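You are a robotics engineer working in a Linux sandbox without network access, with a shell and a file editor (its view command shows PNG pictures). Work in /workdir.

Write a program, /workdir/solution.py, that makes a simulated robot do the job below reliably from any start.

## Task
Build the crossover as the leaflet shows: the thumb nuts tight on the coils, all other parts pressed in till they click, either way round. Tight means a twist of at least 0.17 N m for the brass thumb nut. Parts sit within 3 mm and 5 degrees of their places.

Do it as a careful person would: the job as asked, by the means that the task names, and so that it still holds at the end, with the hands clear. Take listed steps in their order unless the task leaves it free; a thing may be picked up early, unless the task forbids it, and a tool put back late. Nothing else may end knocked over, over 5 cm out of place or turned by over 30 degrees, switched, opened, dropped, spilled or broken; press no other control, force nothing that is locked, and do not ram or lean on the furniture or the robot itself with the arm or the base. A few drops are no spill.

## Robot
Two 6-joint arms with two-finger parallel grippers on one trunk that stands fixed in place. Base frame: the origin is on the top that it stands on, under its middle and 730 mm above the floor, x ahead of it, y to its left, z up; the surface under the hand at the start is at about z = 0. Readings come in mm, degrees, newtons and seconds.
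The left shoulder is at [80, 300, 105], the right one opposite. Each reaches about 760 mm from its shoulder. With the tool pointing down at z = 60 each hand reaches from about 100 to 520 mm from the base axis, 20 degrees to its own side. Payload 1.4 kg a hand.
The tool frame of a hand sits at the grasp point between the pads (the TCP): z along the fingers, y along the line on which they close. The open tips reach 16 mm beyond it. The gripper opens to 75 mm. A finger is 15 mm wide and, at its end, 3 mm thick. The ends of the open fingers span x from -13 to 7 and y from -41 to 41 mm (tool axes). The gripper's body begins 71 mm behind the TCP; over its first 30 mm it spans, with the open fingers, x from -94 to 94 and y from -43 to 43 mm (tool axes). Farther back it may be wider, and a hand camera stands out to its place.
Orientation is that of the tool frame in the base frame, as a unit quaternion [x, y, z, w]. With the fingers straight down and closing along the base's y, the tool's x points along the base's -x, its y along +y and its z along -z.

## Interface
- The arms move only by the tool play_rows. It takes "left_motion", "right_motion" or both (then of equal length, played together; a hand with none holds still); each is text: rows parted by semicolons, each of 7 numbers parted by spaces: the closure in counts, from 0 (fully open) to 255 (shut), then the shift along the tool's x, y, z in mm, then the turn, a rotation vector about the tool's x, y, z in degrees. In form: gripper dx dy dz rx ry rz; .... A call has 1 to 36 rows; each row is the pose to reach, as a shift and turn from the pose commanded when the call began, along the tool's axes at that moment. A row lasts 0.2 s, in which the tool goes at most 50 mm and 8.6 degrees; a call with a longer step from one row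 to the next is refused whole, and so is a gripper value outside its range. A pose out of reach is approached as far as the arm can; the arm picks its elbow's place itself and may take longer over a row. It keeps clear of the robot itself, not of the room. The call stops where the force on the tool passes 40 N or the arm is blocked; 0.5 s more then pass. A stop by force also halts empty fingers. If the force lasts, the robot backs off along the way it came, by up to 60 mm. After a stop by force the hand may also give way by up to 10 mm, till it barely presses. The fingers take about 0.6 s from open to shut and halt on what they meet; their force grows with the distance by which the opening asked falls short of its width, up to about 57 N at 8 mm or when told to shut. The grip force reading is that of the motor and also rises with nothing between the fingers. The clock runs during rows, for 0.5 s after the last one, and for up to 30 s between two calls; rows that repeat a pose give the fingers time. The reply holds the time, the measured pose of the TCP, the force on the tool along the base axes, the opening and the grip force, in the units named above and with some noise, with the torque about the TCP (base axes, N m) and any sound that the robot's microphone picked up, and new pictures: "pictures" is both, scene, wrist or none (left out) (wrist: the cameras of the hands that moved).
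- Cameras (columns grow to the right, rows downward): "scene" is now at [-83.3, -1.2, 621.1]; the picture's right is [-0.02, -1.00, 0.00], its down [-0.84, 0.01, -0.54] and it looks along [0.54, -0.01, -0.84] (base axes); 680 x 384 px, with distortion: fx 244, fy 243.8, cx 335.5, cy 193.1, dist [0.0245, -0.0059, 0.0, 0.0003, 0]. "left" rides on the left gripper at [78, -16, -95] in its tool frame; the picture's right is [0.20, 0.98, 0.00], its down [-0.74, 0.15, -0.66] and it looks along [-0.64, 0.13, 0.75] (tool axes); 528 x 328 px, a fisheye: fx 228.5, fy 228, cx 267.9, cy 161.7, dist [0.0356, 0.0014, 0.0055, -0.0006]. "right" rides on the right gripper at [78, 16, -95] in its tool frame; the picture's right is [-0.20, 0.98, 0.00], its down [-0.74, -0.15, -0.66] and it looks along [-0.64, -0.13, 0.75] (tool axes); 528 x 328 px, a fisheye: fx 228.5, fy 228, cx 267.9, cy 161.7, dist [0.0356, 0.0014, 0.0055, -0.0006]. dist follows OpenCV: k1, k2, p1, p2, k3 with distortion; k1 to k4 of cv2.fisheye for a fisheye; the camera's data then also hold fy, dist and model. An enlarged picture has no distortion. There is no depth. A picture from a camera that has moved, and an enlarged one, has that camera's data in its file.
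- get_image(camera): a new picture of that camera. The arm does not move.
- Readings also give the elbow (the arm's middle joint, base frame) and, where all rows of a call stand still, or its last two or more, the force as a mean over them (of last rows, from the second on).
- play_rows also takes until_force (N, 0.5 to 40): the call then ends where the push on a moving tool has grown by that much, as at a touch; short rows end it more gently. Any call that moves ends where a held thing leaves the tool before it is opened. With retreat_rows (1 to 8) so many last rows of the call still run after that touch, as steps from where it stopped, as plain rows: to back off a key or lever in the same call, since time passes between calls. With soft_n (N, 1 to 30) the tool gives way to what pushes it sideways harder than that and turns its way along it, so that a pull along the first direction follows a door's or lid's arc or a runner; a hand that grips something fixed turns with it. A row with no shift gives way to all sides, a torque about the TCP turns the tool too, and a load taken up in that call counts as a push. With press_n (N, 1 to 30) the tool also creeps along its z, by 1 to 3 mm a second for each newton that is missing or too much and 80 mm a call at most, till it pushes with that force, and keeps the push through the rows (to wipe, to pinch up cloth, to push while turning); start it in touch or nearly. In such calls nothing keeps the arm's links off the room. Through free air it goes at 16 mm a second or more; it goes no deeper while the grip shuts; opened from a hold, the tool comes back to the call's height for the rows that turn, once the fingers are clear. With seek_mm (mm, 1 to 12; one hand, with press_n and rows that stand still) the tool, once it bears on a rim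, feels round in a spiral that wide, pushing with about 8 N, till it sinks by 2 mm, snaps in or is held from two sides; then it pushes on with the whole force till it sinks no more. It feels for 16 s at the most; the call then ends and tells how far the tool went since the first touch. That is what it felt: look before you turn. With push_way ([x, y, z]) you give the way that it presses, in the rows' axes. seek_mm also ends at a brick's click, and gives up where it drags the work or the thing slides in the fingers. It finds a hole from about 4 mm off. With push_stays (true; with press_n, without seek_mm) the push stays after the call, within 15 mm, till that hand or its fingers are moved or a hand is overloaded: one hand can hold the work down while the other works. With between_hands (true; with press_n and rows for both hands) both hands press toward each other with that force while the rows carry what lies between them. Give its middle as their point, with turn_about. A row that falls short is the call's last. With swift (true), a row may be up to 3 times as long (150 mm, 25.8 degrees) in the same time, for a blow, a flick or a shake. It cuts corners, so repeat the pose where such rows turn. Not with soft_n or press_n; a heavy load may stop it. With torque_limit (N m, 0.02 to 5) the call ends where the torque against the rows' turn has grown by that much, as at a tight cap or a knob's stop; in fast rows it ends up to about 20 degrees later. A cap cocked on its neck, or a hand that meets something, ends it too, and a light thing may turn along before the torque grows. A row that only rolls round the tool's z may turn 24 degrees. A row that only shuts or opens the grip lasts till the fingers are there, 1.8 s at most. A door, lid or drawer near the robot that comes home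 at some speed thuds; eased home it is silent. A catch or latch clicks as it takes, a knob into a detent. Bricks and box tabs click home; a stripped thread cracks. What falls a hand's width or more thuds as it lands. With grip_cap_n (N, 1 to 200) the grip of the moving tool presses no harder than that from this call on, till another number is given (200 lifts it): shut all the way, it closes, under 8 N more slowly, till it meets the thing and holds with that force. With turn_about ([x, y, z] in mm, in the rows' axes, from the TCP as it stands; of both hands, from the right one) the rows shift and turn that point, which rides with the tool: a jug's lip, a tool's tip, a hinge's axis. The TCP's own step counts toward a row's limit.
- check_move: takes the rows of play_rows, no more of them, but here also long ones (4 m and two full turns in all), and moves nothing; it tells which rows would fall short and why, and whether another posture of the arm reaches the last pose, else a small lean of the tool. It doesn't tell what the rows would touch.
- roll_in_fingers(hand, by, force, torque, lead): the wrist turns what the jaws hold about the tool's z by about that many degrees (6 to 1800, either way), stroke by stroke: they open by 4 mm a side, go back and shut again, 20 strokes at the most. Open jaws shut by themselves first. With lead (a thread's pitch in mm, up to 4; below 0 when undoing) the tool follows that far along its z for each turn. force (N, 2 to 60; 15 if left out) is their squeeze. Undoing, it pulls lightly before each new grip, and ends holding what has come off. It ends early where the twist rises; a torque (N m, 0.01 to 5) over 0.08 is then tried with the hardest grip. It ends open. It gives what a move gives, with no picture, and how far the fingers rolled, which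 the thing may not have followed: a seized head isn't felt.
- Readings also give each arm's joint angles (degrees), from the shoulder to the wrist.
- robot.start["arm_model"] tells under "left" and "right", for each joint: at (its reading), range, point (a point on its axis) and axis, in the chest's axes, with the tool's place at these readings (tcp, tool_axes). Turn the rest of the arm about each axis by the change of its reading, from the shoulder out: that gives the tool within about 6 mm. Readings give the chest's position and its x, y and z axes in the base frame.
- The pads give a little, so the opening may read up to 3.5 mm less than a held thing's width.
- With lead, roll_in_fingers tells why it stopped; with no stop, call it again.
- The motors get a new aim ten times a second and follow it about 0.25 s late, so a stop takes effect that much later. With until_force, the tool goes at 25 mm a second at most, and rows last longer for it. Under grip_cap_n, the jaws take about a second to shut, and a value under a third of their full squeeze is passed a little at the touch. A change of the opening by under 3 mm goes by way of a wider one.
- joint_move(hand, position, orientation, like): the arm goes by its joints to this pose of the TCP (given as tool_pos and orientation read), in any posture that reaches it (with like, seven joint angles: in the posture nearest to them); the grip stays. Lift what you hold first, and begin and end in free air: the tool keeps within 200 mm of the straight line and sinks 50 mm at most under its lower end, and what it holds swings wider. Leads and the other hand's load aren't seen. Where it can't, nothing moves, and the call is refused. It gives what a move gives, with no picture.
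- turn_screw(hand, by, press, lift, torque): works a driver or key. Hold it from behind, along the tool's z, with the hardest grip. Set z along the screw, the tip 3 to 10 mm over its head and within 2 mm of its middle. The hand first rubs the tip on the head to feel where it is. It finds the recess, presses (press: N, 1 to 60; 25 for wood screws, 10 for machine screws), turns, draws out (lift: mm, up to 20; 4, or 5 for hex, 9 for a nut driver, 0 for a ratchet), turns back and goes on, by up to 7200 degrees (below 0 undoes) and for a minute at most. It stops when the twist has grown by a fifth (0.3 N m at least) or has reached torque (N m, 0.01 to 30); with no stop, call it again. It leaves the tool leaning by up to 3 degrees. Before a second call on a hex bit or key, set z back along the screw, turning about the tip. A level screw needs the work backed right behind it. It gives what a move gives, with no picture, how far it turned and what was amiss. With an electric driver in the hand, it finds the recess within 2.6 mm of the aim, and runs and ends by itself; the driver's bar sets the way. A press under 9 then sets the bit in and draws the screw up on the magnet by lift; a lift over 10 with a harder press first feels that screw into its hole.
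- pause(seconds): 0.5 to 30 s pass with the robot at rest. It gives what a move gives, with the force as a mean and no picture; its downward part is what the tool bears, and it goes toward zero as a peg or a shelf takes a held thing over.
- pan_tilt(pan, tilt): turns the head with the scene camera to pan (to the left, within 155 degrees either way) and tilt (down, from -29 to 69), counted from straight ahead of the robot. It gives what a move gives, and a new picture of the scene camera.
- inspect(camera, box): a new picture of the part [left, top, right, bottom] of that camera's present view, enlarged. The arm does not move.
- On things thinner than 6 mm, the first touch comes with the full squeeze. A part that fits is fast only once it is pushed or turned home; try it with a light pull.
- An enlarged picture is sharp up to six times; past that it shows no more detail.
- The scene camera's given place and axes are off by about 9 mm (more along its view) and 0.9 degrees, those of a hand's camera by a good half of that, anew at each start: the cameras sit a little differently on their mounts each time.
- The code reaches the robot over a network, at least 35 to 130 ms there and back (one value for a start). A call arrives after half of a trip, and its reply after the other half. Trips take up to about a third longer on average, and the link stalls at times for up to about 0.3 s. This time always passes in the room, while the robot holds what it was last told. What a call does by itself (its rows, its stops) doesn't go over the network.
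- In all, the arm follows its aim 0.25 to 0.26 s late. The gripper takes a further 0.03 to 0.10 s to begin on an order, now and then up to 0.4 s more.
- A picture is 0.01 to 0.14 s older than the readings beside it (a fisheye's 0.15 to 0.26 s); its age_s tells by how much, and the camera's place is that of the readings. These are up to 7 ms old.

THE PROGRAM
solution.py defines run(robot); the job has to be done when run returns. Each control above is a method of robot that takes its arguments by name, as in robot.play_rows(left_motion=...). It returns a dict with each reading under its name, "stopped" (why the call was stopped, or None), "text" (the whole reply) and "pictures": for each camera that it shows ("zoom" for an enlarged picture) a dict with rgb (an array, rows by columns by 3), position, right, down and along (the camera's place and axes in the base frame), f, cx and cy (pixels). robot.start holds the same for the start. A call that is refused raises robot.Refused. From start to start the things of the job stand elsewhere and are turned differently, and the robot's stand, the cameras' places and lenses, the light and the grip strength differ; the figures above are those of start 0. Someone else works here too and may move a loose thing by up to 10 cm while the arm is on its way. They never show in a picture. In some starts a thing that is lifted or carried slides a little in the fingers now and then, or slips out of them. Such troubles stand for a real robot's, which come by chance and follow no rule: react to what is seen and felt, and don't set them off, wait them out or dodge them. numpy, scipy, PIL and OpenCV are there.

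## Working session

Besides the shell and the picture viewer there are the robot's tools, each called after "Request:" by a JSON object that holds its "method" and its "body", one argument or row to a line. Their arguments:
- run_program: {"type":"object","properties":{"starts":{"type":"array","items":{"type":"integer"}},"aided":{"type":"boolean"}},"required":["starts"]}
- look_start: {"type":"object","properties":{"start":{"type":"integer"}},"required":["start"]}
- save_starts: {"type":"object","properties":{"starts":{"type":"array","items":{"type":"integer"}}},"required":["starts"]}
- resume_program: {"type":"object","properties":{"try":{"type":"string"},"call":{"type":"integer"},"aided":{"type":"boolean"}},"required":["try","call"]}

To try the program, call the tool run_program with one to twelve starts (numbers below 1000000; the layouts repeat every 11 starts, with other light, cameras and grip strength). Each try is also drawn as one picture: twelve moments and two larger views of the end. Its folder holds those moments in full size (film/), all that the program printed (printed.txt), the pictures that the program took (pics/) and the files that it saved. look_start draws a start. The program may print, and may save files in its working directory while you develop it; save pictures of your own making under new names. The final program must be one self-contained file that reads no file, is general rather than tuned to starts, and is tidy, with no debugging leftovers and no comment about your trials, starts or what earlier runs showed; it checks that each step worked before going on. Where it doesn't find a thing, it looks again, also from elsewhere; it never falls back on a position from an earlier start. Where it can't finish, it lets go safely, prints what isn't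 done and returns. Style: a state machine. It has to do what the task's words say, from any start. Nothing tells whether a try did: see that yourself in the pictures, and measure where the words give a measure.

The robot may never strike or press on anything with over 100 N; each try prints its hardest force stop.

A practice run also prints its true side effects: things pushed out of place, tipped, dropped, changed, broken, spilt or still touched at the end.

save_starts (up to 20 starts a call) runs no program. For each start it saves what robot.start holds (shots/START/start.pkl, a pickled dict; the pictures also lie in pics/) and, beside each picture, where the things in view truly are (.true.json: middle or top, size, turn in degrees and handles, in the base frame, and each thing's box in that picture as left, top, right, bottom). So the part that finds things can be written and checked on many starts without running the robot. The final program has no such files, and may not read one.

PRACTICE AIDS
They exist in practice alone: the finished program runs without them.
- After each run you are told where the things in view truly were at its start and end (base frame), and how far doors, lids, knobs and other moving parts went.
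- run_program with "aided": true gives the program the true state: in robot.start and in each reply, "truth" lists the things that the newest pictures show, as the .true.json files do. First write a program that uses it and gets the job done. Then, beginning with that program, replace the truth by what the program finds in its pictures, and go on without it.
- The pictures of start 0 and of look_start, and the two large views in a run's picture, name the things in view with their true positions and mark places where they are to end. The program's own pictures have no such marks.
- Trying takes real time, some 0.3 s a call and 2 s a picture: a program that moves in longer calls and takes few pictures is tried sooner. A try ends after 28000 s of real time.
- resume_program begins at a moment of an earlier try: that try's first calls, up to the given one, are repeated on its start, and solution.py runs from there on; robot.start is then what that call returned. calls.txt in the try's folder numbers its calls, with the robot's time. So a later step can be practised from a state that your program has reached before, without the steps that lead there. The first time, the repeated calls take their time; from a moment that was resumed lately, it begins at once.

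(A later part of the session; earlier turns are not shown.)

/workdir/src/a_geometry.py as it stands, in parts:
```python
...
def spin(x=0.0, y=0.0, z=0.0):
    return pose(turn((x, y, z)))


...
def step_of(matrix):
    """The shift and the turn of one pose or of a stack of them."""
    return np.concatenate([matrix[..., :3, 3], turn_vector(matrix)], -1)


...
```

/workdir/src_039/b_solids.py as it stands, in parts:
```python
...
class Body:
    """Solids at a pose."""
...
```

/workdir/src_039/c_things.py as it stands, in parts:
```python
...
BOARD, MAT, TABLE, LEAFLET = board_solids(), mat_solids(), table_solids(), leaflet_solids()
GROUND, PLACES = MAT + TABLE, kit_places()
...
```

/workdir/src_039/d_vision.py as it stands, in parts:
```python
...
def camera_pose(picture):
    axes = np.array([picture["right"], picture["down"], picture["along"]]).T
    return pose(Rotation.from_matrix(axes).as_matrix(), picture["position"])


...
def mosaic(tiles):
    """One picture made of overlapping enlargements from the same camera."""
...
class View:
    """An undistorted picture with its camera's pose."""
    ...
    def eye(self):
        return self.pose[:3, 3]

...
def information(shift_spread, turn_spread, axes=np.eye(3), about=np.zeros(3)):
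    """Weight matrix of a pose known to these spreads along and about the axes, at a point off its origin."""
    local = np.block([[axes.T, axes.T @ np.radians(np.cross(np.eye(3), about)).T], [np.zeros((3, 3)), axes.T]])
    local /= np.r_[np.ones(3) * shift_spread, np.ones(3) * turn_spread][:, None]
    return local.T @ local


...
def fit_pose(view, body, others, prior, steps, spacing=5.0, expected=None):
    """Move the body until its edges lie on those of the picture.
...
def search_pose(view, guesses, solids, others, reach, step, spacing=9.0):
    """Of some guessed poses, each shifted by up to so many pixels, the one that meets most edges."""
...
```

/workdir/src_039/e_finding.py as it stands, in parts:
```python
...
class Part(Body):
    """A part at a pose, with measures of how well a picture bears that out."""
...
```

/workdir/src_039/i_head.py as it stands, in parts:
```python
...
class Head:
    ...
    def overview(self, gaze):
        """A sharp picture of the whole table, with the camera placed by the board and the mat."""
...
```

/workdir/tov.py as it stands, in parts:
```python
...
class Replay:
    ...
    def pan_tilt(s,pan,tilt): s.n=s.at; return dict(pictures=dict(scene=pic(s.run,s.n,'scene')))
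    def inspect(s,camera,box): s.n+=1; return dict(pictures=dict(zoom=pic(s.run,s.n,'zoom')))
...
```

```bash
cd /workdir && cat src/d_vision.py; cat lib2.py | head -60; ls runs | tail -20
```

```text
# ----------------------------------------------------------------------------
# Pictures, and fitting a body's pose to the edges in them.
# ----------------------------------------------------------------------------

def camera_pose(picture):
    axes = np.array([picture["right"], picture["down"], picture["along"]]).T
    return pose(Rotation.from_matrix(axes).as_matrix(), picture["position"])


def pixel_grid(low, high, step):
    return np.stack(np.meshgrid(np.arange(low[0], high[0], step), np.arange(low[1], high[1], step)), -1)


def mosaic(tiles):
    """One picture made of overlapping enlargements from the same camera."""
    f = np.mean([tile["f"] for tile in tiles])
    corners = np.array([(np.array([(0, 0), tile["rgb"].shape[1::-1]]) - (tile["cx"], tile["cy"])) * f / tile["f"]
                        for tile in tiles])
    low = corners.min((0, 1))
    width, height = (corners.max((0, 1)) - low - 1).astype(int)
    total = np.zeros((height, width, 4), np.float32)
    for tile, corner in zip(tiles, corners[:, 0]):
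        inset = [np.minimum(np.arange(size), np.arange(size)[::-1]) for size in tile["rgb"].shape[:2]]
        weight = np.minimum(np.minimum.outer(*inset), 12)[..., None] ** 2
        layer = np.dstack([tile["rgb"] * weight, weight]).astype(np.float32)
        total += cv2.warpAffine(layer, np.c_[np.eye(2) * f / tile["f"], corner - low], (width, height))
    rgb = (total[..., :3] / np.maximum(total[..., 3:], 1e-6)).astype(np.uint8)
    return dict(tiles[0], rgb=rgb, f=f, cx=-low[0], cy=-low[1])


class View:
    """An undistorted picture with its camera's pose."""

    def __init__(self, picture, camera, light=0.0):
        self.pose = camera
        self.f, self.middle = picture["f"], np.array([picture["cx"], picture["cy"]])
        self.rgb = np.asarray(picture["rgb"])
        self.size = np.array(self.rgb.shape[1::-1])
        self.colours = colour_of(self.rgb)
        self.light = light  # the camera's brightness and colour cast
        self.backdrops = {}  # for a material of the ground, a coarse picture of its colour
        self._blurred = {}

    @property
    def eye(self):
        return self.pose[:3, 3]

    def project(self, points):
        local = apply(inverse(self.pose), points)
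        return self.middle + self.f * local[..., :2] / np.maximum(local[..., 2:], 1.0)

    def rays(self, pixels):
        flat = (np.asarray(pixels) - self.middle) / self.f
        return unit(np.concatenate([flat, np.ones_like(flat[..., :1])], -1)) @ self.pose[:3, :3].T

    def scale(self, point):
        """Pixels to the mm at a point."""
        return self.f / norm(point - self.eye)

    def slide(self, matrix, pixels, level):
        """The pose moved by so many pixels and to a given height."""
        ray = self.rays(self.project(matrix[:3, 3]) + pixels)
        return along_ray(matrix, self.eye, ray, level)

    def inside(self, pixels, border=2):
        return ((pixels >= border) & (pixels <= self.size - 1 - border)).all(-1)

    def sample(self, pixels, blur):
        blur = round(blur * 4) / 4
        if blur not in self._blurred:
            self._blurred[blur] = cv2.GaussianBlur(self.colours, (0, 0), blur)
        return cv2.remap(self._blurred[blur], pixels.astype(np.float32), None, cv2.INTER_LINEAR,
                         borderMode=cv2.BORDER_REPLICATE) - self.light

    def overexposed(self, pixels):
        columns, rows = pixels.round().astype(int).T
        return self.rgb[rows, columns].max(-1) > 247

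    def colours_of(self, materials, pixels):
        """The colours that materials should have at these pixels."""
        colours = COLOURS[materials]
        for material, backdrop in self.backdrops.items():
            columns, rows = (pixels * backdrop.shape[1::-1] / self.size).astype(int).T
            colours = np.where((materials == material)[..., None], backdrop[rows, columns], colours)
        return colours

    def glare(self, pixels):
        """How much level faces glare at these pixels, from 0 to 1, judged by how the wood pales."""
        wood = MATERIALS.index("wood")
        _, plain, glaring = SHADES[wood, :, 1]
        return np.clip((plain - self.colours_of(np.full(len(pixels), wood), pixels)[:, 1]) / (plain - glaring), 0, 1)

    def light_on_mat(self, bodies):
        """The camera's brightness and colour cast, as the mat shows them."""
        grid = pixel_grid((0, 0), self.size, 8)
        mat = MATERIALS.index("mat")
        shows = cast(bodies, self.eye, self.rays(grid).reshape(-1, 3))[2] == mat
        return self.light + np.median(self.sample(grid, 1.0).reshape(-1, 3)[shows], axis=0) - COLOURS[mat]


@dataclass
class Edges:
    """Points on a body's visible edges, with the steps of hue and brightness expected across each."""
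    points: np.ndarray
    pixels: np.ndarray
    normals: np.ndarray
    hues: np.ndarray
    lights: np.ndarray
    sure: np.ndarray  # which of them must show in any light


def visible_edges(view, body, others, spacing):
    eye = apply(inverse(body.pose), view.eye)
    segments = np.concatenate([solid.outline(eye) for solid in body.solids])
    along = segments[:, 1] - segments[:, 0]
    ends = view.project(apply(body.pose, segments))
    lengths = np.minimum(norm(ends[:, 1] - ends[:, 0]), 2000)
    total = np.cumsum(lengths)
    marks = np.arange(spacing / 2, total[-1], spacing)
    index = np.searchsorted(total, marks)
    points = segments[index, 1] - along[index] * ((total[index] - marks) / lengths[index])[:, None]
    pixels = view.project(apply(body.pose, points))
    seen = view.inside(pixels, 4)
    points, pixels, index = points[seen], pixels[seen], index[seen]
    tangent = unit(view.project(apply(body.pose, points + 0.1 * unit(along[index]))) - pixels)
    normals = np.c_[tangent[:, 1], -tangent[:, 0]]
    rays = view.rays(np.vstack([pixels - 0.25 * normals, pixels + 0.25 * normals]))
    depth, owner, material, facing = (a.reshape(2, len(points), *a.shape[1:])
                                      for a in cast([body, *others], view.eye, rays))
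    distance = norm(points - eye)
    slack = 0.3 + distance / view.f
    visible = (((owner == 0) & (np.abs(depth - distance) < 4 * slack)).any(0)
               & (depth > distance - 4 * slack).all(0) & (material >= 0).all(0))
    crease = ((facing[0] * facing[1]).sum(1) < 0.8) & (material[0] != MATERIALS.index("finger"))
    keep = visible & ((material[0] != material[1]) | crease)
    shade = view.colours_of(material[:, keep], pixels[keep])
    glaring = view.glare(pixels[keep]) * (facing[:, keep, 2] > 0.9) * (owner[:, keep] == 0)
    shade += glaring[..., None] * (SHADES[material[:, keep], 2] - shade)
    shade[..., 0] += 0.45 * (facing[:, keep, 2] - 1)
    steps = shade[1] - shade[0]
    doubt = np.where(METALS[material[:, keep]].any(0), 0.6, 0.3)
    hues, lights = steps[:, 1:], steps[:, :1] + doubt[:, None] * (-1, 1)
    mirrored = (material[:, keep] == MATERIALS.index("steel")).any(0) & (owner[:, keep] != 0).any(0)
    sure = np.hypot(norm(hues) * ~mirrored, np.clip(0, *lights.T)) > 0.2
    return Edges(points[keep], pixels[keep], normals[keep], hues, lights, sure)


def edge_strength(change, edges):
    """How well changes of colour match the expected steps."""
    light, hue = change[..., 0], change[..., 1:]
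    expected = np.clip(1.4 * light, edges.lights[:, :1], edges.lights[:, 1:])
    size = np.sqrt((edges.hues ** 2).sum(1)[:, None] + expected ** 2) + 1e-6
    match = np.maximum((hue @ edges.hues[:, :, None])[..., 0] + light * expected, 0) / size
    return match * match * match / (np.einsum("...i,...i", change, change) + 1e-9) / np.maximum(size, 0.6)


def edge_profiles(view, edges, step, count=12):
    """Edge strength at offsets along each edge's normal."""
    offsets = step * np.arange(-count - 1, count + 2)
    line = view.sample(edges.pixels[:, None] + offsets[:, None] * edges.normals[:, None], 0.3 + 0.5 * step)
    return offsets[1:-1], edge_strength(line[:, 2:] - line[:, :-2], edges)


def best_shift(view, edges, reach, step):
    """The shift of the whole outline in the picture that meets most edges, and how well."""
    grid = step * np.arange(-int(reach / step), int(reach / step) + 1)
    shifts = np.stack(np.meshgrid(grid, grid), -1).reshape(-1, 2)
    moved = edges.pixels[:, None] + shifts
    across = step * edges.normals[:, None]
    blur = 0.3 + 0.5 * step
    change = view.sample(moved + across, blur) - view.sample(moved - across, blur)
    merit = (np.minimum(edge_strength(change, edges), 0.5) - 0.12).sum(0)
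    return shifts[merit.argmax()], merit.max()


def information(shift_spread, turn_spread, axes=np.eye(3), about=np.zeros(3)):
    """Weight matrix of a pose known to these spreads along and about the axes, at a point off its origin."""
    local = np.block([[axes.T, axes.T @ np.radians(np.cross(np.eye(3), about)).T], [np.zeros((3, 3)), axes.T]])
    local /= np.r_[np.ones(3) * shift_spread, np.ones(3) * turn_spread][:, None]
    return local.T @ local


@dataclass
class Fit:
    pose: np.ndarray
    support: float
    evidence: float


def fit_pose(view, body, others, prior, steps, spacing=5.0, expected=None):
    """Move the body until its edges lie on those of the picture.

    prior weighs the departure from the expected pose, by default the first one.
    steps are the pixel sizes of the search, from coarse to fine.
    """
    now = body.pose
    expected = now if expected is None else expected
    result = Fit(now, 0.0, 0.0)
    for step in steps:
        edges = visible_edges(view, Body(body.solids, now), others, spacing)
        if len(edges.points) < 12:
            return Fit(now, 0.0, 0.0)
        offsets, strength = edge_profiles(view, edges, step)
        peak = (strength[:, 1:-1] >= strength[:, :-2]) & (strength[:, 1:-1] > strength[:, 2:])
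        curve = np.minimum(strength[:, :-2] - 2 * strength[:, 1:-1] + strength[:, 2:], -1e-6)
        places = offsets[1:-1] + step * np.clip((strength[:, :-2] - strength[:, 2:]) / (2 * curve), -0.5, 0.5)
        merit = peak * np.minimum(strength[:, 1:-1], 0.6) ** 2
        for spread in step * np.array([5, 4, 3, 2.2, 1.6, 1.2]):
            points, pivot = apply(now, edges.points), now[:3, 3]
            pixels = view.project(points)
            gaps = places - ((pixels - edges.pixels) * edges.normals).sum(1)[:, None]
            share = merit * np.exp(-0.5 * (gaps / spread) ** 2)
            share /= share.sum(1, keepdims=True) + 0.006
            trust = share.sum(1)
            local = apply(inverse(view.pose), points)
            gradient = np.c_[edges.normals, -(edges.normals * local[:, :2]).sum(1) / local[:, 2]]
            gradient = (gradient * view.f / local[:, 2:]) @ view.pose[:3, :3].T
            jacobian = np.c_[gradient, np.radians(np.cross(points - pivot, gradient))]
            scale = min(1.0, 60 / len(points)) / (0.5 * spread) ** 2
            weight = scale * (jacobian.T * trust) @ jacobian
            pull = scale * jacobian.T @ (share * gaps).sum(1) + prior @ difference(expected, now, pivot)
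            now = nudge(now, np.linalg.solve(weight + prior, pull), pivot)
        counts = np.where(edges.sure, 1, 0.1 + 0.4 * trust)
        evidence = (trust - 0.5) @ np.where(edges.sure, 1, 0.6) * spacing
        result = Fit(now, trust @ counts / max(counts.sum(), 10), evidence)
    return result


def fit_part(view, kind, start, others, prior, steps, spacing):
    """Fit a part; a round one is kept from spinning, which would not show."""
    if kind.round:
        prior = prior + information(np.inf, (np.inf, np.inf, 0.01), start[:3, :3])
    return fit_pose(view, Body(kind.solids, start), others, prior, steps, spacing)


def search_pose(view, guesses, solids, others, reach, step, spacing=9.0):
    """Of some guessed poses, each shifted by up to so many pixels, the one that meets most edges."""
    best, found = -np.inf, guesses[0]
    for guess in guesses:
        edges = visible_edges(view, Body(solids, guess), others, spacing)
        if len(edges.points) >= 12:
            pixels, merit = best_shift(view, edges, reach, step)
            if merit > best:
                anchor = apply(guess, edges.points.mean(0))
                moved = view.eye + view.rays(view.project(anchor) + pixels) * norm(anchor - view.eye)
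                best, found = merit, shift(*(moved - anchor)) @ guess
    return found
from lib import *
for _f in sorted(glob.glob('/workdir/src/[b-z]_*.py')): exec(compile(open(_f).read(),_f,'exec'))
from mont import mont
def draw(view,body,others=(),sp=3,im=None,col=(255,0,255),z=1):
    if im is None: im=cv2.resize(np.ascontiguousarray(view.rgb[:,:,::-1]),None,fx=z,fy=z,interpolation=cv2.INTER_CUBIC)
    e=visible_edges(view,body,list(others),sp)
    for p,c in zip(e.pixels,~e.sure):
        q=(p+.5)*z-.5; im[int(round(q[1])),int(round(q[0]))]=(255,255,0) if c else col
    return im
037_start206
037_start209
037_start210
037_start211
037_start212
037_start213
037_start214
037_start215
038_start216
038_start217
038_start218
038_start219
038_start220
038_start221
038_start222
038_start223
039_start224
039_start225
039_start226
039_start227
```

```bash
cd /workdir && cat src/b_solids.py; sed -n 1,265p src/c_things.py
```

```text
# ----------------------------------------------------------------------------
# Solids: what the things are made of, for predicting pictures and clearances.
# ----------------------------------------------------------------------------

class Hull:
    """The convex hull of some points."""

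    def __init__(self, material, points):
        self.material = material
        self.points = np.array(points, float)
        self.planes = np.unique(ConvexHull(self.points).equations.round(5), axis=0)
        on = np.abs(self.points @ self.planes[:, :3].T + self.planes[:, 3]) < 0.02
        pairs = np.argwhere(np.triu(on.astype(int) @ on.T >= 2, 1))
        self.edges, self.sides = self.points[pairs], on[pairs].all(1)
        self.sharp = norm(self.sides @ self.planes[:, :3]) < 1.9
        self.centre = (self.points.min(0) + self.points.max(0)) / 2
        self.bound = norm(self.points - self.centre).max()

    def hit(self, eye, rays):
        """Distance along each ray to the surface, and the normal there."""
        slope = rays @ self.planes[:, :3].T
        with np.errstate(divide="ignore", invalid="ignore"):
            reach = -(self.planes[:, :3] @ eye + self.planes[:, 3]) / slope
        entering = np.where(slope < 0, reach, -np.inf)
        near, far = entering.max(1), np.where(slope >= 0, reach, np.inf).min(1)
        return np.where((near <= far) & (near > 0), near, np.inf), self.planes[entering.argmax(1), :3]

    def outline(self, eye):
        facing = self.sides[:, self.planes @ np.r_[eye, 1] > 0].sum(1)
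        return self.edges[(facing == 1) | (facing > 1) & self.sharp]

    def distance(self, points):
        return (points @ self.planes[:, :3].T + self.planes[:, 3]).max(-1)


class Drum:
    """An upright cylinder, a tube if it has a bore."""

    def __init__(self, material, radius, low, high, at=(0, 0), bore=0.0):
        self.material, self.radius, self.bore = material, radius, bore
        self.low, self.high = low, high
        self.centre = np.r_[at, (low + high) / 2]
        self.bound = np.hypot(radius, (high - low) / 2)
        self.points = np.vstack([self._rim(radius, z, 16)[:-1] for z in (low, high)])
        rims = [self._rim(r, z, int(np.clip(5 * r, 16, 120)))
                for r in filter(None, (radius, bore))
                for z in ([high] if high - low < 0.3 else [low, high])]
        self.edges = np.concatenate([np.stack([rim[:-1], rim[1:]], 1) for rim in rims])

    def _rim(self, radius, z, count):
        angles = np.linspace(0, 2 * np.pi, count + 1)
        return np.c_[self.centre[:2] + radius * np.c_[np.cos(angles), np.sin(angles)], 0 * angles + z]

    def hit(self, eye, rays):
        start, flat = eye[:2] - self.centre[:2], rays[:, :2]
        square = np.maximum((flat ** 2).sum(1), 1e-12)
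        closest = -(flat @ start) / square
        with np.errstate(divide="ignore", invalid="ignore"):
            outer, inner = (np.sqrt(closest ** 2 - (start @ start - r ** 2) / square)
                            for r in (self.radius, self.bore))
            ends = (np.array([[self.low], [self.high]]) - eye[2]) / rays[:, 2]
        near = np.maximum(closest - outer, ends.min(0))
        far = np.minimum(closest + outer, ends.max(0))
        in_bore = (np.abs(near - closest) < inner) & (self.bore > 0)
        near = np.where(in_bore, closest + inner, near)
        radial = np.c_[unit(start + np.nan_to_num(near)[:, None] * flat), 0 * near]
        normal = np.where((near == ends.min(0))[:, None], -np.sign(rays[:, 2:]) * Z,
                          np.where(in_bore[:, None], -radial, radial))
        return np.where((near <= far) & (near > 0), near, np.inf), normal

    def outline(self, eye):
        away = eye[:2] - self.centre[:2]
        if norm(away) <= self.radius or self.high - self.low < 0.3:
            return self.edges
        angles = np.arctan2(away[1], away[0]) + np.array([-1, 1]) * np.arccos(self.radius / norm(away))
        sides = self.centre[:2] + self.radius * np.c_[np.cos(angles), np.sin(angles)]
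        return np.concatenate([self.edges, [[[*side, self.low], [*side, self.high]] for side in sides]])

    def distance(self, points):
        offset = points - self.centre
        return np.maximum(norm(offset[..., :2]) - self.radius,
                          np.abs(offset[..., 2]) - (self.high - self.low) / 2)


def box(material, size, low, high, at=(0, 0), bevel=0.0):
    signs = np.array(list(itertools.product((-1, 1), repeat=3)))
    corners = signs[:, None] * (np.r_[size, high - low] / 2 - bevel * (1 - np.eye(3)))
    return Hull(material, np.unique(corners.reshape(-1, 3), axis=0) + np.r_[at, (low + high) / 2])


def barrel(material, radius, low, high, bevel):
    """An upright cylinder with bevelled rims."""
    profile = (radius - bevel, low), (radius, low + bevel), (radius, high - bevel), (radius - bevel, high)
    return Hull(material, [(r * np.cos(a), r * np.sin(a), z)
                           for r, z in profile for a in np.radians(np.arange(0, 360, 12))])


@dataclass(eq=False)
class Body:
    """Solids at a pose."""
    solids: list
    pose: np.ndarray

    def distance(self, points):
        local = apply(inverse(self.pose), points)
        return np.min([solid.distance(local) for solid in self.solids], axis=0)


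def cast(bodies, eye, rays):
    """What each ray meets first: depth, body number, material number and normal."""
    depth = np.full(len(rays), np.inf)
    owner, material = np.full((2, len(rays)), -1)
    normal = np.zeros((len(rays), 3))
    for number, body in enumerate(bodies):
        local_eye, local_rays = apply(inverse(body.pose), eye), rays @ body.pose[:3, :3]
        for solid in body.solids:
            way = solid.centre - local_eye
            chosen = np.flatnonzero((local_rays @ way) ** 2 >= way @ way - solid.bound ** 2)
            if len(chosen):
                reach, facing = solid.hit(local_eye, local_rays[chosen])
                nearer = reach < depth[chosen]
                chosen = chosen[nearer]
                depth[chosen], owner[chosen] = reach[nearer], number
                material[chosen] = MATERIALS.index(solid.material)
                normal[chosen] = facing[nearer] @ body.pose[:3, :3].T
    return depth, owner, material, normal


# ----------------------------------------------------------------------------
# The kit. The board's frame lies in the middle of its top: x away from the
# robot, y to the left. A part's frame lies in its middle, z up.
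# ----------------------------------------------------------------------------

PALETTE = {  # in shade, in plain light and in glare
    "mat": ((76, 79, 83), (113, 117, 125), (140, 145, 153)),
    "wood": ((72, 58, 45), (134, 113, 90), (225, 212, 195)),
    "board": ((20, 55, 34), (36, 80, 54), (70, 110, 85)),
    "trace": ((32, 80, 50), (52, 112, 72), (103, 150, 118)),
    "finger": ((32, 31, 31), (50, 49, 51), (79, 78, 77)),
    "bore": ((29, 18, 8), (62, 56, 46), (90, 84, 76)),
    "steel": ((70, 66, 60), (140, 141, 142), (229, 235, 245)),
    "brass": ((56, 44, 22), (120, 92, 40), (240, 211, 130)),
    "copper": ((68, 33, 13), (145, 75, 35), (255, 204, 152)),
    "white": ((98, 93, 87), (200, 195, 188), (232, 230, 226)),
    "black": ((23, 22, 21), (42, 38, 34), (112, 110, 110)),
    "green": ((42, 78, 41), (71, 136, 75), (115, 190, 122)),
    "orange": ((131, 70, 32), (200, 104, 36), (250, 190, 150)),
    "yellow": ((100, 79, 20), (170, 138, 31), (248, 237, 169)),
    "blue": ((29, 49, 94), (46, 71, 128), (164, 182, 231)),
    "red": ((88, 27, 21), (135, 41, 37), (220, 154, 158)),
}
MATERIALS = list(PALETTE)
METALS = np.isin(MATERIALS, ("brass", "copper", "steel"))
MIRRORS = np.isin(MATERIALS, ("black", "steel"))  # they take on the tint of what is near


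def colour_of(rgb):
    """Log brightness and two coordinates of hue, which count for more since shade leaves them alone."""
    basis = np.array([[1 / 3, 1 / 3, 1 / 3], [3 ** 0.5, 0, -3 ** 0.5], [-1, 2, -1]], np.float32)
    return np.log(np.asarray(rgb, np.float32) + 10) @ basis.T


SHADES = colour_of(list(PALETTE.values()))
COLOURS = SHADES[:, 1]

BOARD_SIZE, MAT_SIZE = (160, 310), (330, 740)
LEVELS = BOARD_TOP, MAT_TOP, TABLE_TOP = 0.0, -11.1, -22.1
WORK_LOW, WORK_HIGH = np.array([-290, -420]), np.array([290, 400])
TABLE_SIDES = (-420, 384)
STUDS = {"large coil": (40, 85), "medium coil": (40, 8), "small coil": (40, -60)}
COILS = {"large coil": (29, 30), "medium coil": (24, 26), "small coil": (19, 22)}
RINGS = {"yellow": (-37, 95), "blue": (-37, 47), "red": (-37, 3), "black": (-37, -36)}
CANS = {"yellow": (17, 45), "blue": (14.5, 40), "red": (12, 35), "black": (10.5, 30)}
CLIPS = [(-40, -72), (-40, -105)]
TERMINALS = [(0, 139), (0, -139)]
FUSE_HOLDER = (48, -112)
STUD_END, RING_HEIGHT, WALL_HEIGHT = 11.0, 8.0, 6.0


def board_solids():
    solids = [box("board", BOARD_SIZE, -1.6, 0), box("wood", BOARD_SIZE, MAT_TOP, -1.6)]
    solids += [box("trace", (4.8, 240), 0, 0.03, (x, 0)) for x in (1.7, -68.2)]
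    solids += [Drum("steel", 2.7, 0, 0.8, (72 * a, 147 * b)) for a in (-1, 1) for b in (-1, 1)]
    for name, (x, y) in STUDS.items():
        radius, height = COILS[name]
        solids += [Drum("brass", 3.1, height, height + STUD_END, (x, y)),
                   Drum("board", 3.0, 0, height, (x, y)),
                   Drum("white", radius + 1.5, 0, 0.06, (x - 0.25, y), radius - 0.2),
                   box("trace", (36, 4.8), 0, 0.03, (21, y))]
    for colour, (x, y) in RINGS.items():
        radius = CANS[colour][0] + 0.35
        solids += [Drum("white", radius + 4, 0, RING_HEIGHT, (x, y), radius),
                   Drum(colour, radius, 0, 0.1, (x, y)), box("trace", (70, 4.8), 0, 0.03, (-33, y))]
    for (x, y), side in itertools.product(CLIPS, (-1, 1)):
        solids += [box("brass", (30, 2.4), 0, WALL_HEIGHT, (x, y + 7.65 * side)),
                   box("brass", (2.4, 8), 0, WALL_HEIGHT, (x + 25.6 * side, y))]
    sockets = [(*at, 36.9, 16.9) for at in TERMINALS] + [(*FUSE_HOLDER, 10.9, 28.9)]
    for (x, y, length, width), side in itertools.product(sockets, (-1, 1)):
        solids += [box("black", (length + 4, 2), 0, WALL_HEIGHT, (x, y + side * (width / 2 + 1))),
                   box("black", (2, width), 0, WALL_HEIGHT, (x + side * (length / 2 + 1), y))]
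    return solids


def mat_solids():
    """The mat on its panel, with the cradle that holds the board."""
    length, width = np.array(MAT_SIZE) / 2

    def outline(inset, heights):
        corner = [(20 * np.cos(a) - 20 - inset, 20 * np.sin(a) - 20 - inset) for a in np.radians([0, 45, 90])]
        return [(a * (length + x), b * (width + y), z)
                for x, y in corner for a in (-1, 1) for b in (-1, 1) for z in heights]

    solids = [Hull("mat", outline(1.5, (MAT_TOP - 1, MAT_TOP))), Hull("wood", outline(0, (TABLE_TOP, MAT_TOP - 0.5)))]
    for side in (-1, 1):
        solids += [box("black", (6, 124), MAT_TOP, MAT_TOP + 8, (84 * side, 0)),
                   box("black", (64, 6), MAT_TOP, MAT_TOP + 8, (0, 159 * side))]
    return solids


def table_solids():
    """The table over a dark floor."""
    right, left = TABLE_SIDES
    return [box("wood", (1200, left - right), TABLE_TOP - 20, TABLE_TOP, (100, (left + right) / 2)),
            box("black", (20000, 20000), -760, -750)]


def leaflet_solids():
    """A slanted card with its props. Its frame lies in the middle of its foot."""
    return [Hull("white", [(x, y, z) for y in (-211, 211) for x, z in ((0, 0), (0, 8), (146, 264), (146, 0))])]


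def coil_solids(radius, height):
    top = height / 2
    return [Drum("white", radius, top - 1.5, top, bore=3.5), Drum("white", radius, -top, 1.5 - top, bore=3.5),
            Drum("copper", radius - 1.4, 1.5 - top, top - 1.5), Drum("bore", 3.5, 0.1 - top, top - 0.1)]


def nut_solids():
    return [Drum("brass", 12.15, -1.4, 9.1, bore=3.3), Drum("brass", 6.3, -6.8, -1.4),
            Drum("brass", 8.85, -9.5, -6.8, bore=3.3), Drum("bore", 3.3, -9.4, 9.0)]


def can_solids(colour, radius, height):
    top = height / 2
    return [barrel(colour, radius + 0.35, -top, top - 0.35, 0.55), Drum("steel", 0.47 * radius, top + 0.1, top + 0.2)]


def resistor_solids():
    return [box("white", (38.6, 12), -8.5, 8.5, bevel=1.1),
            *(box("steel", (4.7, 12), -8.5, 8.5, (x, 0), 1.0) for x in (-21.65, 21.65))]


def terminal_solids():
    return [box("green", (36, 16), -10, 10, bevel=1.0),
            *(Drum("steel", 2.5, 10, 11.3, (x, 0)) for x in (-13.5, -4.5, 4.5, 13.5))]


def fuse_solids():
    return [box("orange", (27.4, 9.4), -5.1, 11, bevel=0.95), box("steel", (28, 10), -11, -5.1, bevel=0.9)]


@dataclass(eq=False)
class Kind:
    """A kind of part; handle is the height at which it is held.

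    A two-faced part looks the same upside down, and a reversible one may also go in that way.
    On its side, a part with a narrow foot may slump on to that foot by so many degrees.
    """
    name: str
    size: tuple
    solids: list
    two_faced: bool = False
    reversible: bool = False
    handle: float = 0.0
    slump: float = 0.0

    def __post_init__(self):
        self.round = self.size[0] == self.size[1]
        self.spins = np.array([spin(z=angle) for angle in range(0, 360, 15 if self.round else 180)])
        self.symmetries = np.concatenate([self.spins, self.spins @ spin(x=180)][:1 + self.reversible])
        self.points = np.vstack([solid.points for solid in self.solids])
        self.bound = norm(self.points).max()
        self.colours = sorted({MATERIALS.index(solid.material) for solid in self.solids
                               if solid.material not in ("steel", "bore")})

    def rests(self, step, either_way):
        """The orientations in which it can lie on level ground; either_way takes top and bottom as the same."""
        bases = [(np.eye(4), True), (spin(x=90), False)]
        bases += [] if either_way else [(spin(x=180), True)]
        bases += [] if self.round else [(spin(y=90), False)]
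        bases += [(spin(x=90 - self.slump), False)] if self.slump else []
        for base, axis_up in bases:
            period = step if axis_up and self.round else 180 if axis_up or either_way else 360
            for angle in range(0, period, step):
                yield spin(z=angle) @ base

    def tilt(self, orientation):
        """How far from upright it looks."""
        tilt = angle_between(orientation[:3, 2], Z)
        return min(tilt, 180 - tilt) if self.two_faced else tilt

    def leans(self, orientation):
        """Whether it neither stands upright nor lies on its side."""
        return 5 < self.tilt(orientation) < 45

    def twin(self, matrix, model):
        """Of the poses that look the same, the one nearest to a model."""
        if self.two_faced and matrix[:3, 2] @ model[:3, 2] < 0:
            matrix = matrix @ spin(x=180)
        relative = matrix[:3, :3].T @ model[:3, :3]
        angle = np.degrees(np.arctan2(relative[1, 0] - relative[0, 1], relative[0, 0] + relative[1, 1]))
        return matrix @ spin(z=angle if self.round else 180 * round(angle / 180))

    def below(self, orientation):
        """How far it reaches below its middle."""
        return -(self.points @ orientation[2, :3]).min()

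    def levelled(self, matrix, ground):
        """The pose that it falls into on level ground."""
        axes = np.vstack([matrix[:3, :3].T, -matrix[:3, :3].T])
        up = axes[axes[:, 2].argmax()]
        if self.round and abs(matrix[2, 2]) < 0.7:
            up = unit(Z - matrix[2, 2] * matrix[:3, 2])
        rotation = align(up, Z) @ matrix[:3, :3]
        return pose(rotation, (*matrix[:2, 3], ground + self.below(rotation)))


@dataclass(eq=False)
class Place:
    """Where a part is to end, and how far it slides in to get there."""
    kind: Kind
    at: tuple
    floor: float
    depth: float
    fixing: str
    heading: float = 0.0

    @property
    def pose(self):
        return shift(*self.at, self.floor + self.kind.size[2] / 2) @ spin(z=self.heading)

    @property
    def hover(self):
        """How far above its place a part is carried."""
        return self.depth + 14

    @property
    def push(self):
        """The force in newtons with which a part may land on the rim without turning in the fingers."""
        return min(160 / self.kind.size[0], 7) if self.fixing == "click" else 1.5


def kit_places():
    """The places in the leaflet's order."""
    nut = Kind("thumb nut", (25, 25, 19), nut_solids(), handle=4.0, slump=22.0)
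    resistor = Kind("resistor", (48, 12, 17), resistor_solids(), two_faced=True)
    terminal = Kind("terminal block", (36, 16, 20), terminal_solids())
    fuse = Kind("fuse", (28, 10, 22), fuse_solids())
    places = []
    for name, (radius, height) in COILS.items():
        coil = Kind(name, (2 * radius, 2 * radius, height), coil_solids(radius, height),
                    two_faced=True, reversible=True)
        places.append(Place(coil, STUDS[name], 0, height + STUD_END, "loose"))
    places += [Place(nut, STUDS[name], height, STUD_END, "thread") for name, (_, height) in COILS.items()]
    places += [Place(resistor, at, 0, WALL_HEIGHT, "click") for at in CLIPS]
    places += [Place(terminal, at, 0, WALL_HEIGHT, "click") for at in TERMINALS]
    places += [Place(fuse, FUSE_HOLDER, 0, WALL_HEIGHT, "click", 90)]
    for colour, (radius, height) in reversed(CANS.items()):
        can = Kind(f"{colour} capacitor", (2 * radius, 2 * radius, height), can_solids(colour, radius, height))
        places.append(Place(can, RINGS[colour], 0, RING_HEIGHT, "click"))
    return places


def ground_level(point):
    """Height of the board, the mat or the table under a point."""
    for size, level in ((BOARD_SIZE, BOARD_TOP), (MAT_SIZE, MAT_TOP)):
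        if (np.abs(point[:2]) < np.array(size) / 2).all():
            return level
    return TABLE_TOP


def uphill(point, radius):
    """The way towards a step in the ground near a point; zero if there is none."""
    ways = [turn((0, 0, angle)) @ X for angle in range(0, 360, 30)]
    rise = sum(ground_level(point + radius * way) * way for way in ways)
    return unit(rise) if norm(rise) > 1 else np.zeros(3)


BOARD, MAT, TABLE, LEAFLET = board_solids(), mat_solids(), table_solids(), leaflet_solids()
GROUND, PLACES = MAT + TABLE, kit_places()
KINDS = list(dict.fromkeys(place.kind for place in PLACES))  #DEV
```

```bash
cd /workdir && cat runs/039_start226/printed.txt | head -60; export OMP_NUM_THREADS=1; time python tov.py 039_start226 7; cat runs/039_start227/printed.txt
```

```text
Fitted: the large coil at (40, 85).
Fitted: the medium coil at (40, 8).
Fitted: the small coil at (40, -60).
Fitted: the thumb nut at (40, 85).
Fitted: the thumb nut at (40, 8).
Fitted: the thumb nut at (40, -60).
Fitted: the resistor at (-40, -72).
The resistor lies in its place but does not click, so it is taken to be upside down.
Fitted: the resistor at (-40, -105).
Fitted: the terminal block at (0, -139).
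Fitted: the terminal block at (0, 139).
Fitted: the fuse at (48, -112).
Fitted: the black capacitor at (-37, -36).
Fitted: the red capacitor at (-37, 3).
Fitted: the blue capacitor at (-37, 47).
Fitted: the yellow capacitor at (-37, 95).
verify: the board does not show in the scene picture
survey: the board does not show in the scene picture
Fitted: the red capacitor at (-37, 3).
Fitted: the blue capacitor at (-37, 47).
Fitted: the yellow capacitor at (-37, 95).
verify: the board does not show in the scene picture
survey: the board does not show in the scene picture
carry: the large coil can't be fitted the way it lies in the fingers
survey: the board does not show in the scene picture
survey: the board does not show in the scene picture
survey: the board does not show in the scene picture
survey: the board does not show in the scene picture
survey: the board does not show in the scene picture
survey: the board does not show in the scene picture
survey: the board does not show in the scene picture
survey: the board does not show in the scene picture
Not done: the large coil at (40, 85) is not fitted.
Not done: the thumb nut at (40, 85) is not fitted.
Not done: the terminal block at (0, 139) is not fitted.
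Not done: the black capacitor at (-37, -36) is not fitted.
Not done: the red capacitor at (-37, 3) is not fitted.
Not done: the blue capacitor at (-37, 47) is not fitted.
Not done: the yellow capacitor at (-37, 95) is not fitted.
6
  overview 0.87 [ 0.04 -0.71 -2.77 -0.98 -0.06 -0.84]
815
  overview 0.53 [ 2.95  1.16 -3.46 -1.21  0.45 -0.52]
the board does not show in the scene picture
822
  overview 0.53 [ 2.96  1.14 -3.51 -1.2   0.44 -0.52]
the board does not show in the scene picture
829
  overview 0.58 [ 4.43  2.29 -0.4  -1.07  0.01 -0.35]
836
  overview 0.59 [ 4.43  2.36 -0.45 -1.06  0.01 -0.32]
843
  overview 0.6 [-2.35  2.7  -1.52 -0.83  1.07 -0.51]
850
  overview 0.6 [-2.43  2.61 -1.31 -0.79  1.07 -0.52]
Fitted: the large coil at (40, 85).
Fitted: the medium coil at (40, 8).
Fitted: the small coil at (40, -60).
Fitted: the thumb nut at (40, 85).
Fitted: the thumb nut at (40, 8).
grasp: the hand does not get down to the thumb nut
grasp: the hand does not get down to the thumb nut
set_down: the left arm was stopped: stopped in row 3 (left hand): the force on the tool passed its limit at 40 N (the readings are from after the stop); the commanded pose is now the measured one
Fitted: the thumb nut at (40, -60).
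Fitted: the resistor at (-40, -105).
Fitted: the resistor at (-40, -72).
Fitted: the terminal block at (0, -139).
Fitted: the terminal block at (0, 139).
Fitted: the fuse at (48, -112).
release: the right arm was stopped: stopped in row 3 (right hand): the held thing left the tool; the commanded pose is now the measured one
Fitted: the black capacitor at (-37, -36).
Fitted: the red capacitor at (-37, 3).
Fitted: the blue capacitor at (-37, 47).
Fitted: the yellow capacitor at (-37, 95).
real	0m14.352s
user	0m14.179s
sys	0m1.404s
```

```bash
cd /workdir && export OMP_NUM_THREADS=1 && cat > tov2.py <<'EOF'
from tov import *
FIT=[Part(p.kind,p.pose) for p in PLACES]
def ov(run,R,H,n):
    R.at=n
    self=H
    picture = R.pan_tilt(0,0)["pictures"]["scene"]
    base=H.base
    self.wide = View(picture, base @ camera_pose(picture))
    tiles=[R.inspect(0,0)["pictures"]["zoom"] for _ in range(6)]
    view = View(mosaic(tiles), self.wide.pose)
    table = [Body(TABLE, np.eye(4))]
    guess = search_pose(view, [spin(z=angle) for angle in (-3, 0, 3)], BOARD, [Body(MAT, np.eye(4)),*FIT], 66, 3, 14)
    view.pose=inverse(guess)@view.pose
    for steps in ((3,3),(2,1)):
        fit = fit_pose(view, Body(BOARD + MAT, np.eye(4)), table+FIT, information(20, 1.5), steps, 9)
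        view.pose=inverse(fit.pose)@view.pose
    s0=fit.support
    fm=fit_pose(view,Body(MAT,np.eye(4)),table+FIT+[Body(BOARD,np.eye(4))],information(3,0.3),(2,1,1),9)
    fb=fit_pose(view,Body(BOARD,np.eye(4)),table+FIT+[Body(MAT,np.eye(4))],information((3,3,3),(1,1,1)),(2,1,1),5)
    print(run,n,'joint %.2f mat %.2f board %.2f'%(s0,fm.support,fb.support),'mat',step_of(fm.pose).round(1),'board',step_of(fb.pose).round(1))
    return view,fb
if __name__=='__main__':
  for run in sys.argv[1:]:
    R=Replay(run); H=Head(R); R.at=R.ns[0]; H.overview(0)
    for n in (R.ns[1:7] if run.endswith('226') else R.ns[-1:]): ov(run,R,H,n)
EOF
python tov2.py 039_start226 039_start224 039_start225 039_start227 2>&1 | grep -v overview; ls runs/038_start216 runs/038_start216/pics | head -20
```

```text
039_start226 815 joint 0.62 mat 0.82 board 0.79 mat [-0.9 -1.8 -0.8  0.5 -0.5  0.7] board [-3.9 -1.1  6.9  0.1  2.4 -1.4]
039_start226 822 joint 0.62 mat 0.82 board 0.79 mat [-0.8 -1.  -0.8  0.3 -0.5  0.7] board [-3.5 -1.2  6.7  0.2  2.4 -1.3]
039_start226 829 joint 0.67 mat 0.88 board 0.79 mat [-1.2 -0.3 -0.7  0.1 -0.6  0.3] board [-2.9 -1.   6.3  0.   2.3 -1.5]
039_start226 836 joint 0.68 mat 0.88 board 0.78 mat [-1.1  0.1 -0.8 -0.  -0.6  0.3] board [-2.8 -1.   6.2  0.   2.3 -1.5]
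039_start226 843 joint 0.68 mat 0.91 board 0.80 mat [-0.8  0.8 -1.3 -0.  -0.6  0.2] board [-2.1 -1.3  5.7  0.3  2.4 -1.3]
039_start226 850 joint 0.68 mat 0.91 board 0.80 mat [-1.   0.9 -1.1 -0.1 -0.6  0.2] board [-2.3 -1.3  5.9  0.3  2.4 -1.3]
039_start224 722 joint 0.83 mat 0.85 board 0.84 mat [-0.4 -1.  -1.6  0.3 -0.3  0.3] board [-0.6 -0.3  2.1  0.   0.1 -0.2]
039_start225 672 joint 0.83 mat 0.84 board 0.83 mat [ 0.6 -1.9 -1.6  0.5 -0.1  0.5] board [-1.3 -0.3  2.7  0.  -0.1  0. ]
039_start227 774 joint 0.80 mat 0.84 board 0.80 mat [-0.3 -1.6 -1.2  0.4 -0.3  0.4] board [-1.3 -0.4  2.8  0.   0.  -0.4]
runs/038_start216:
calib.pkl
calls.txt
film
film.png
k001.pkl
k001_raw.png
k002.pkl
k002_raw.png
k003.pkl
k003_raw.png
k004.pkl
k004_raw.png
k005.pkl
k005_raw.png
k006.pkl
k006_raw.png
k007.pkl
k007_raw.png
k008.pkl
```

```bash
cd /workdir && ls runs/039_start226; sed -n 1,5p runs/039_start226/calls.txt; wc -l runs/039_start226/calls.txt; grep -n "pan_tilt" runs/039_start226/calls.txt | head; ls runs/039_start226/pics | awk -F_ '{print $1"_"$2}' | grep png | tr '\n' ' ' | cut -c1-3000
```

```text
calls.txt
film
film.png
pics
printed.txt
solution.py
1 2.6 s play_rows
2 3.5 s joint_move
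3 6.4 s play_rows
4 7.3 s joint_move
5 8.5 s pan_tilt
1011 runs/039_start226/calls.txt
5:5 8.5 s pan_tilt
757:757 1430.4 s pan_tilt
764:764 1434.4 s pan_tilt
771:771 1438.5 s pan_tilt
778:778 1446.4 s pan_tilt
785:785 1451.1 s pan_tilt
792:792 1455.3 s pan_tilt
894:894 1617.0 s pan_tilt
901:901 1620.9 s pan_tilt
908:908 1624.9 s pan_tilt
000_left.png 000_right.png 000_scene.png 006_scene.png 007_zoom.png 008_zoom.png 009_zoom.png 010_zoom.png 011_zoom.png 012_zoom.png 013_zoom.png 016_zoom.png 019_zoom.png 021_zoom.png 024_zoom.png 027_zoom.png 029_zoom.png 032_zoom.png 037_zoom.png 040_zoom.png 042_zoom.png 045_zoom.png 048_zoom.png 050_zoom.png 053_zoom.png 058_zoom.png 064_zoom.png 068_zoom.png 070_zoom.png 073_zoom.png 081_zoom.png 085_zoom.png 092_zoom.png 095_zoom.png 097_zoom.png 1005_zoom.png 1006_zoom.png 100_zoom.png 1016_scene.png 1017_zoom.png 1018_zoom.png 1019_zoom.png 1020_zoom.png 1021_zoom.png 1022_zoom.png 1023_scene.png 1024_zoom.png 1025_zoom.png 1026_zoom.png 1027_zoom.png 1028_zoom.png 1029_zoom.png 1030_scene.png 1031_zoom.png 1032_zoom.png 1033_zoom.png 1034_zoom.png 1035_zoom.png 1036_zoom.png 1037_scene.png 1038_zoom.png 1039_zoom.png 1040_zoom.png 1041_zoom.png 1042_zoom.png 1043_zoom.png 1044_scene.png 1045_zoom.png 1046_zoom.png 1047_zoom.png 1048_zoom.png 1049_zoom.png 1050_zoom.png 1051_scene.png 1052_zoom.png 1053_zoom.png 1054_zoom.png 1055_zoom.png 1056_zoom.png 1057_zoom.png 1058_scene.png 1059_zoom.png 1060_zoom.png 1061_zoom.png 1062_zoom.png 1063_zoom.png 1064_zoom.png 1065_scene.png 1066_zoom.png 1067_zoom.png 1068_zoom.png 1069_zoom.png 1070_zoom.png 1071_zoom.png 108_zoom.png 111_zoom.png 119_zoom.png 123_zoom.png 126_zoom.png 128_zoom.png 133_zoom.png 136_zoom.png 144_zoom.png 147_zoom.png 150_zoom.png 152_zoom.png 154_zoom.png 157_zoom.png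 219_zoom.png 221_zoom.png 227_zoom.png 230_zoom.png 234_zoom.png 236_zoom.png 238_zoom.png 241_zoom.png 311_zoom.png 313_zoom.png 318_zoom.png 321_zoom.png 324_zoom.png 326_zoom.png 330_zoom.png 332_zoom.png 335_zoom.png 430_zoom.png 432_zoom.png 437_zoom.png 443_zoom.png 446_zoom.png 448_zoom.png 459_zoom.png 467_zoom.png 470_zoom.png 472_zoom.png 474_zoom.png 478_zoom.png 488_zoom.png 493_zoom.png 496_zoom.png 509_zoom.png 514_zoom.png 517_zoom.png 523_zoom.png 528_zoom.png 531_zoom.png 534_zoom.png 536_zoom.png 540_zoom.png 544_zoom.png 560_zoom.png 565_zoom.png 568_zoom.png 574_zoom.png 581_zoom.png 584_zoom.png 586_zoom.png 600_zoom.png 605_zoom.png 608_zoom.png 617_zoom.png 622_zoom.png 625_zoom.png 635_zoom.png 641_zoom.png 644_zoom.png 646_zoom.png 659_zoom.png 664_zoom.png 667_zoom.png 669_zoom.png 671_zoom.png 684_zoom.png 690_zoom.png 694_zoom.png 697_zoom.png 699_zoom.png 712_zoom.png 720_zoom.png 723_zoom.png 725_zoom.png 727_zoom.png 740_zoom.png 749_zoom.png 752_zoom.png 755_zoom.png 757_zoom.png 771_zoom.png 776_zoom.png 780_zoom.png 789_zoom.png 796_zoom.png 799_zoom.png 801_zoom.png 803_zoom.png 815_scene.png 816_zoom.png 817_zoom.png 818_zoom.png 819_zoom.png 820_zoom.png 821_zoom.png 822_scene.png 823_zoom.png 824_zoom.png 825_zoom.png 826_zoom.png 827_zoom.png 828_zoom.png 829_scene.png 830_zoom.png 831_zoom.png 832_zoom.png 833_zoom.png 834_zoom.png 835_zoom.png 836_scene.png 837_zoom.png 838_zoom.png 839_zoom.png 840_zoom.png 841_zoom.png 842_zoom.png 843_scene.png 844_zoom.png 8
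```

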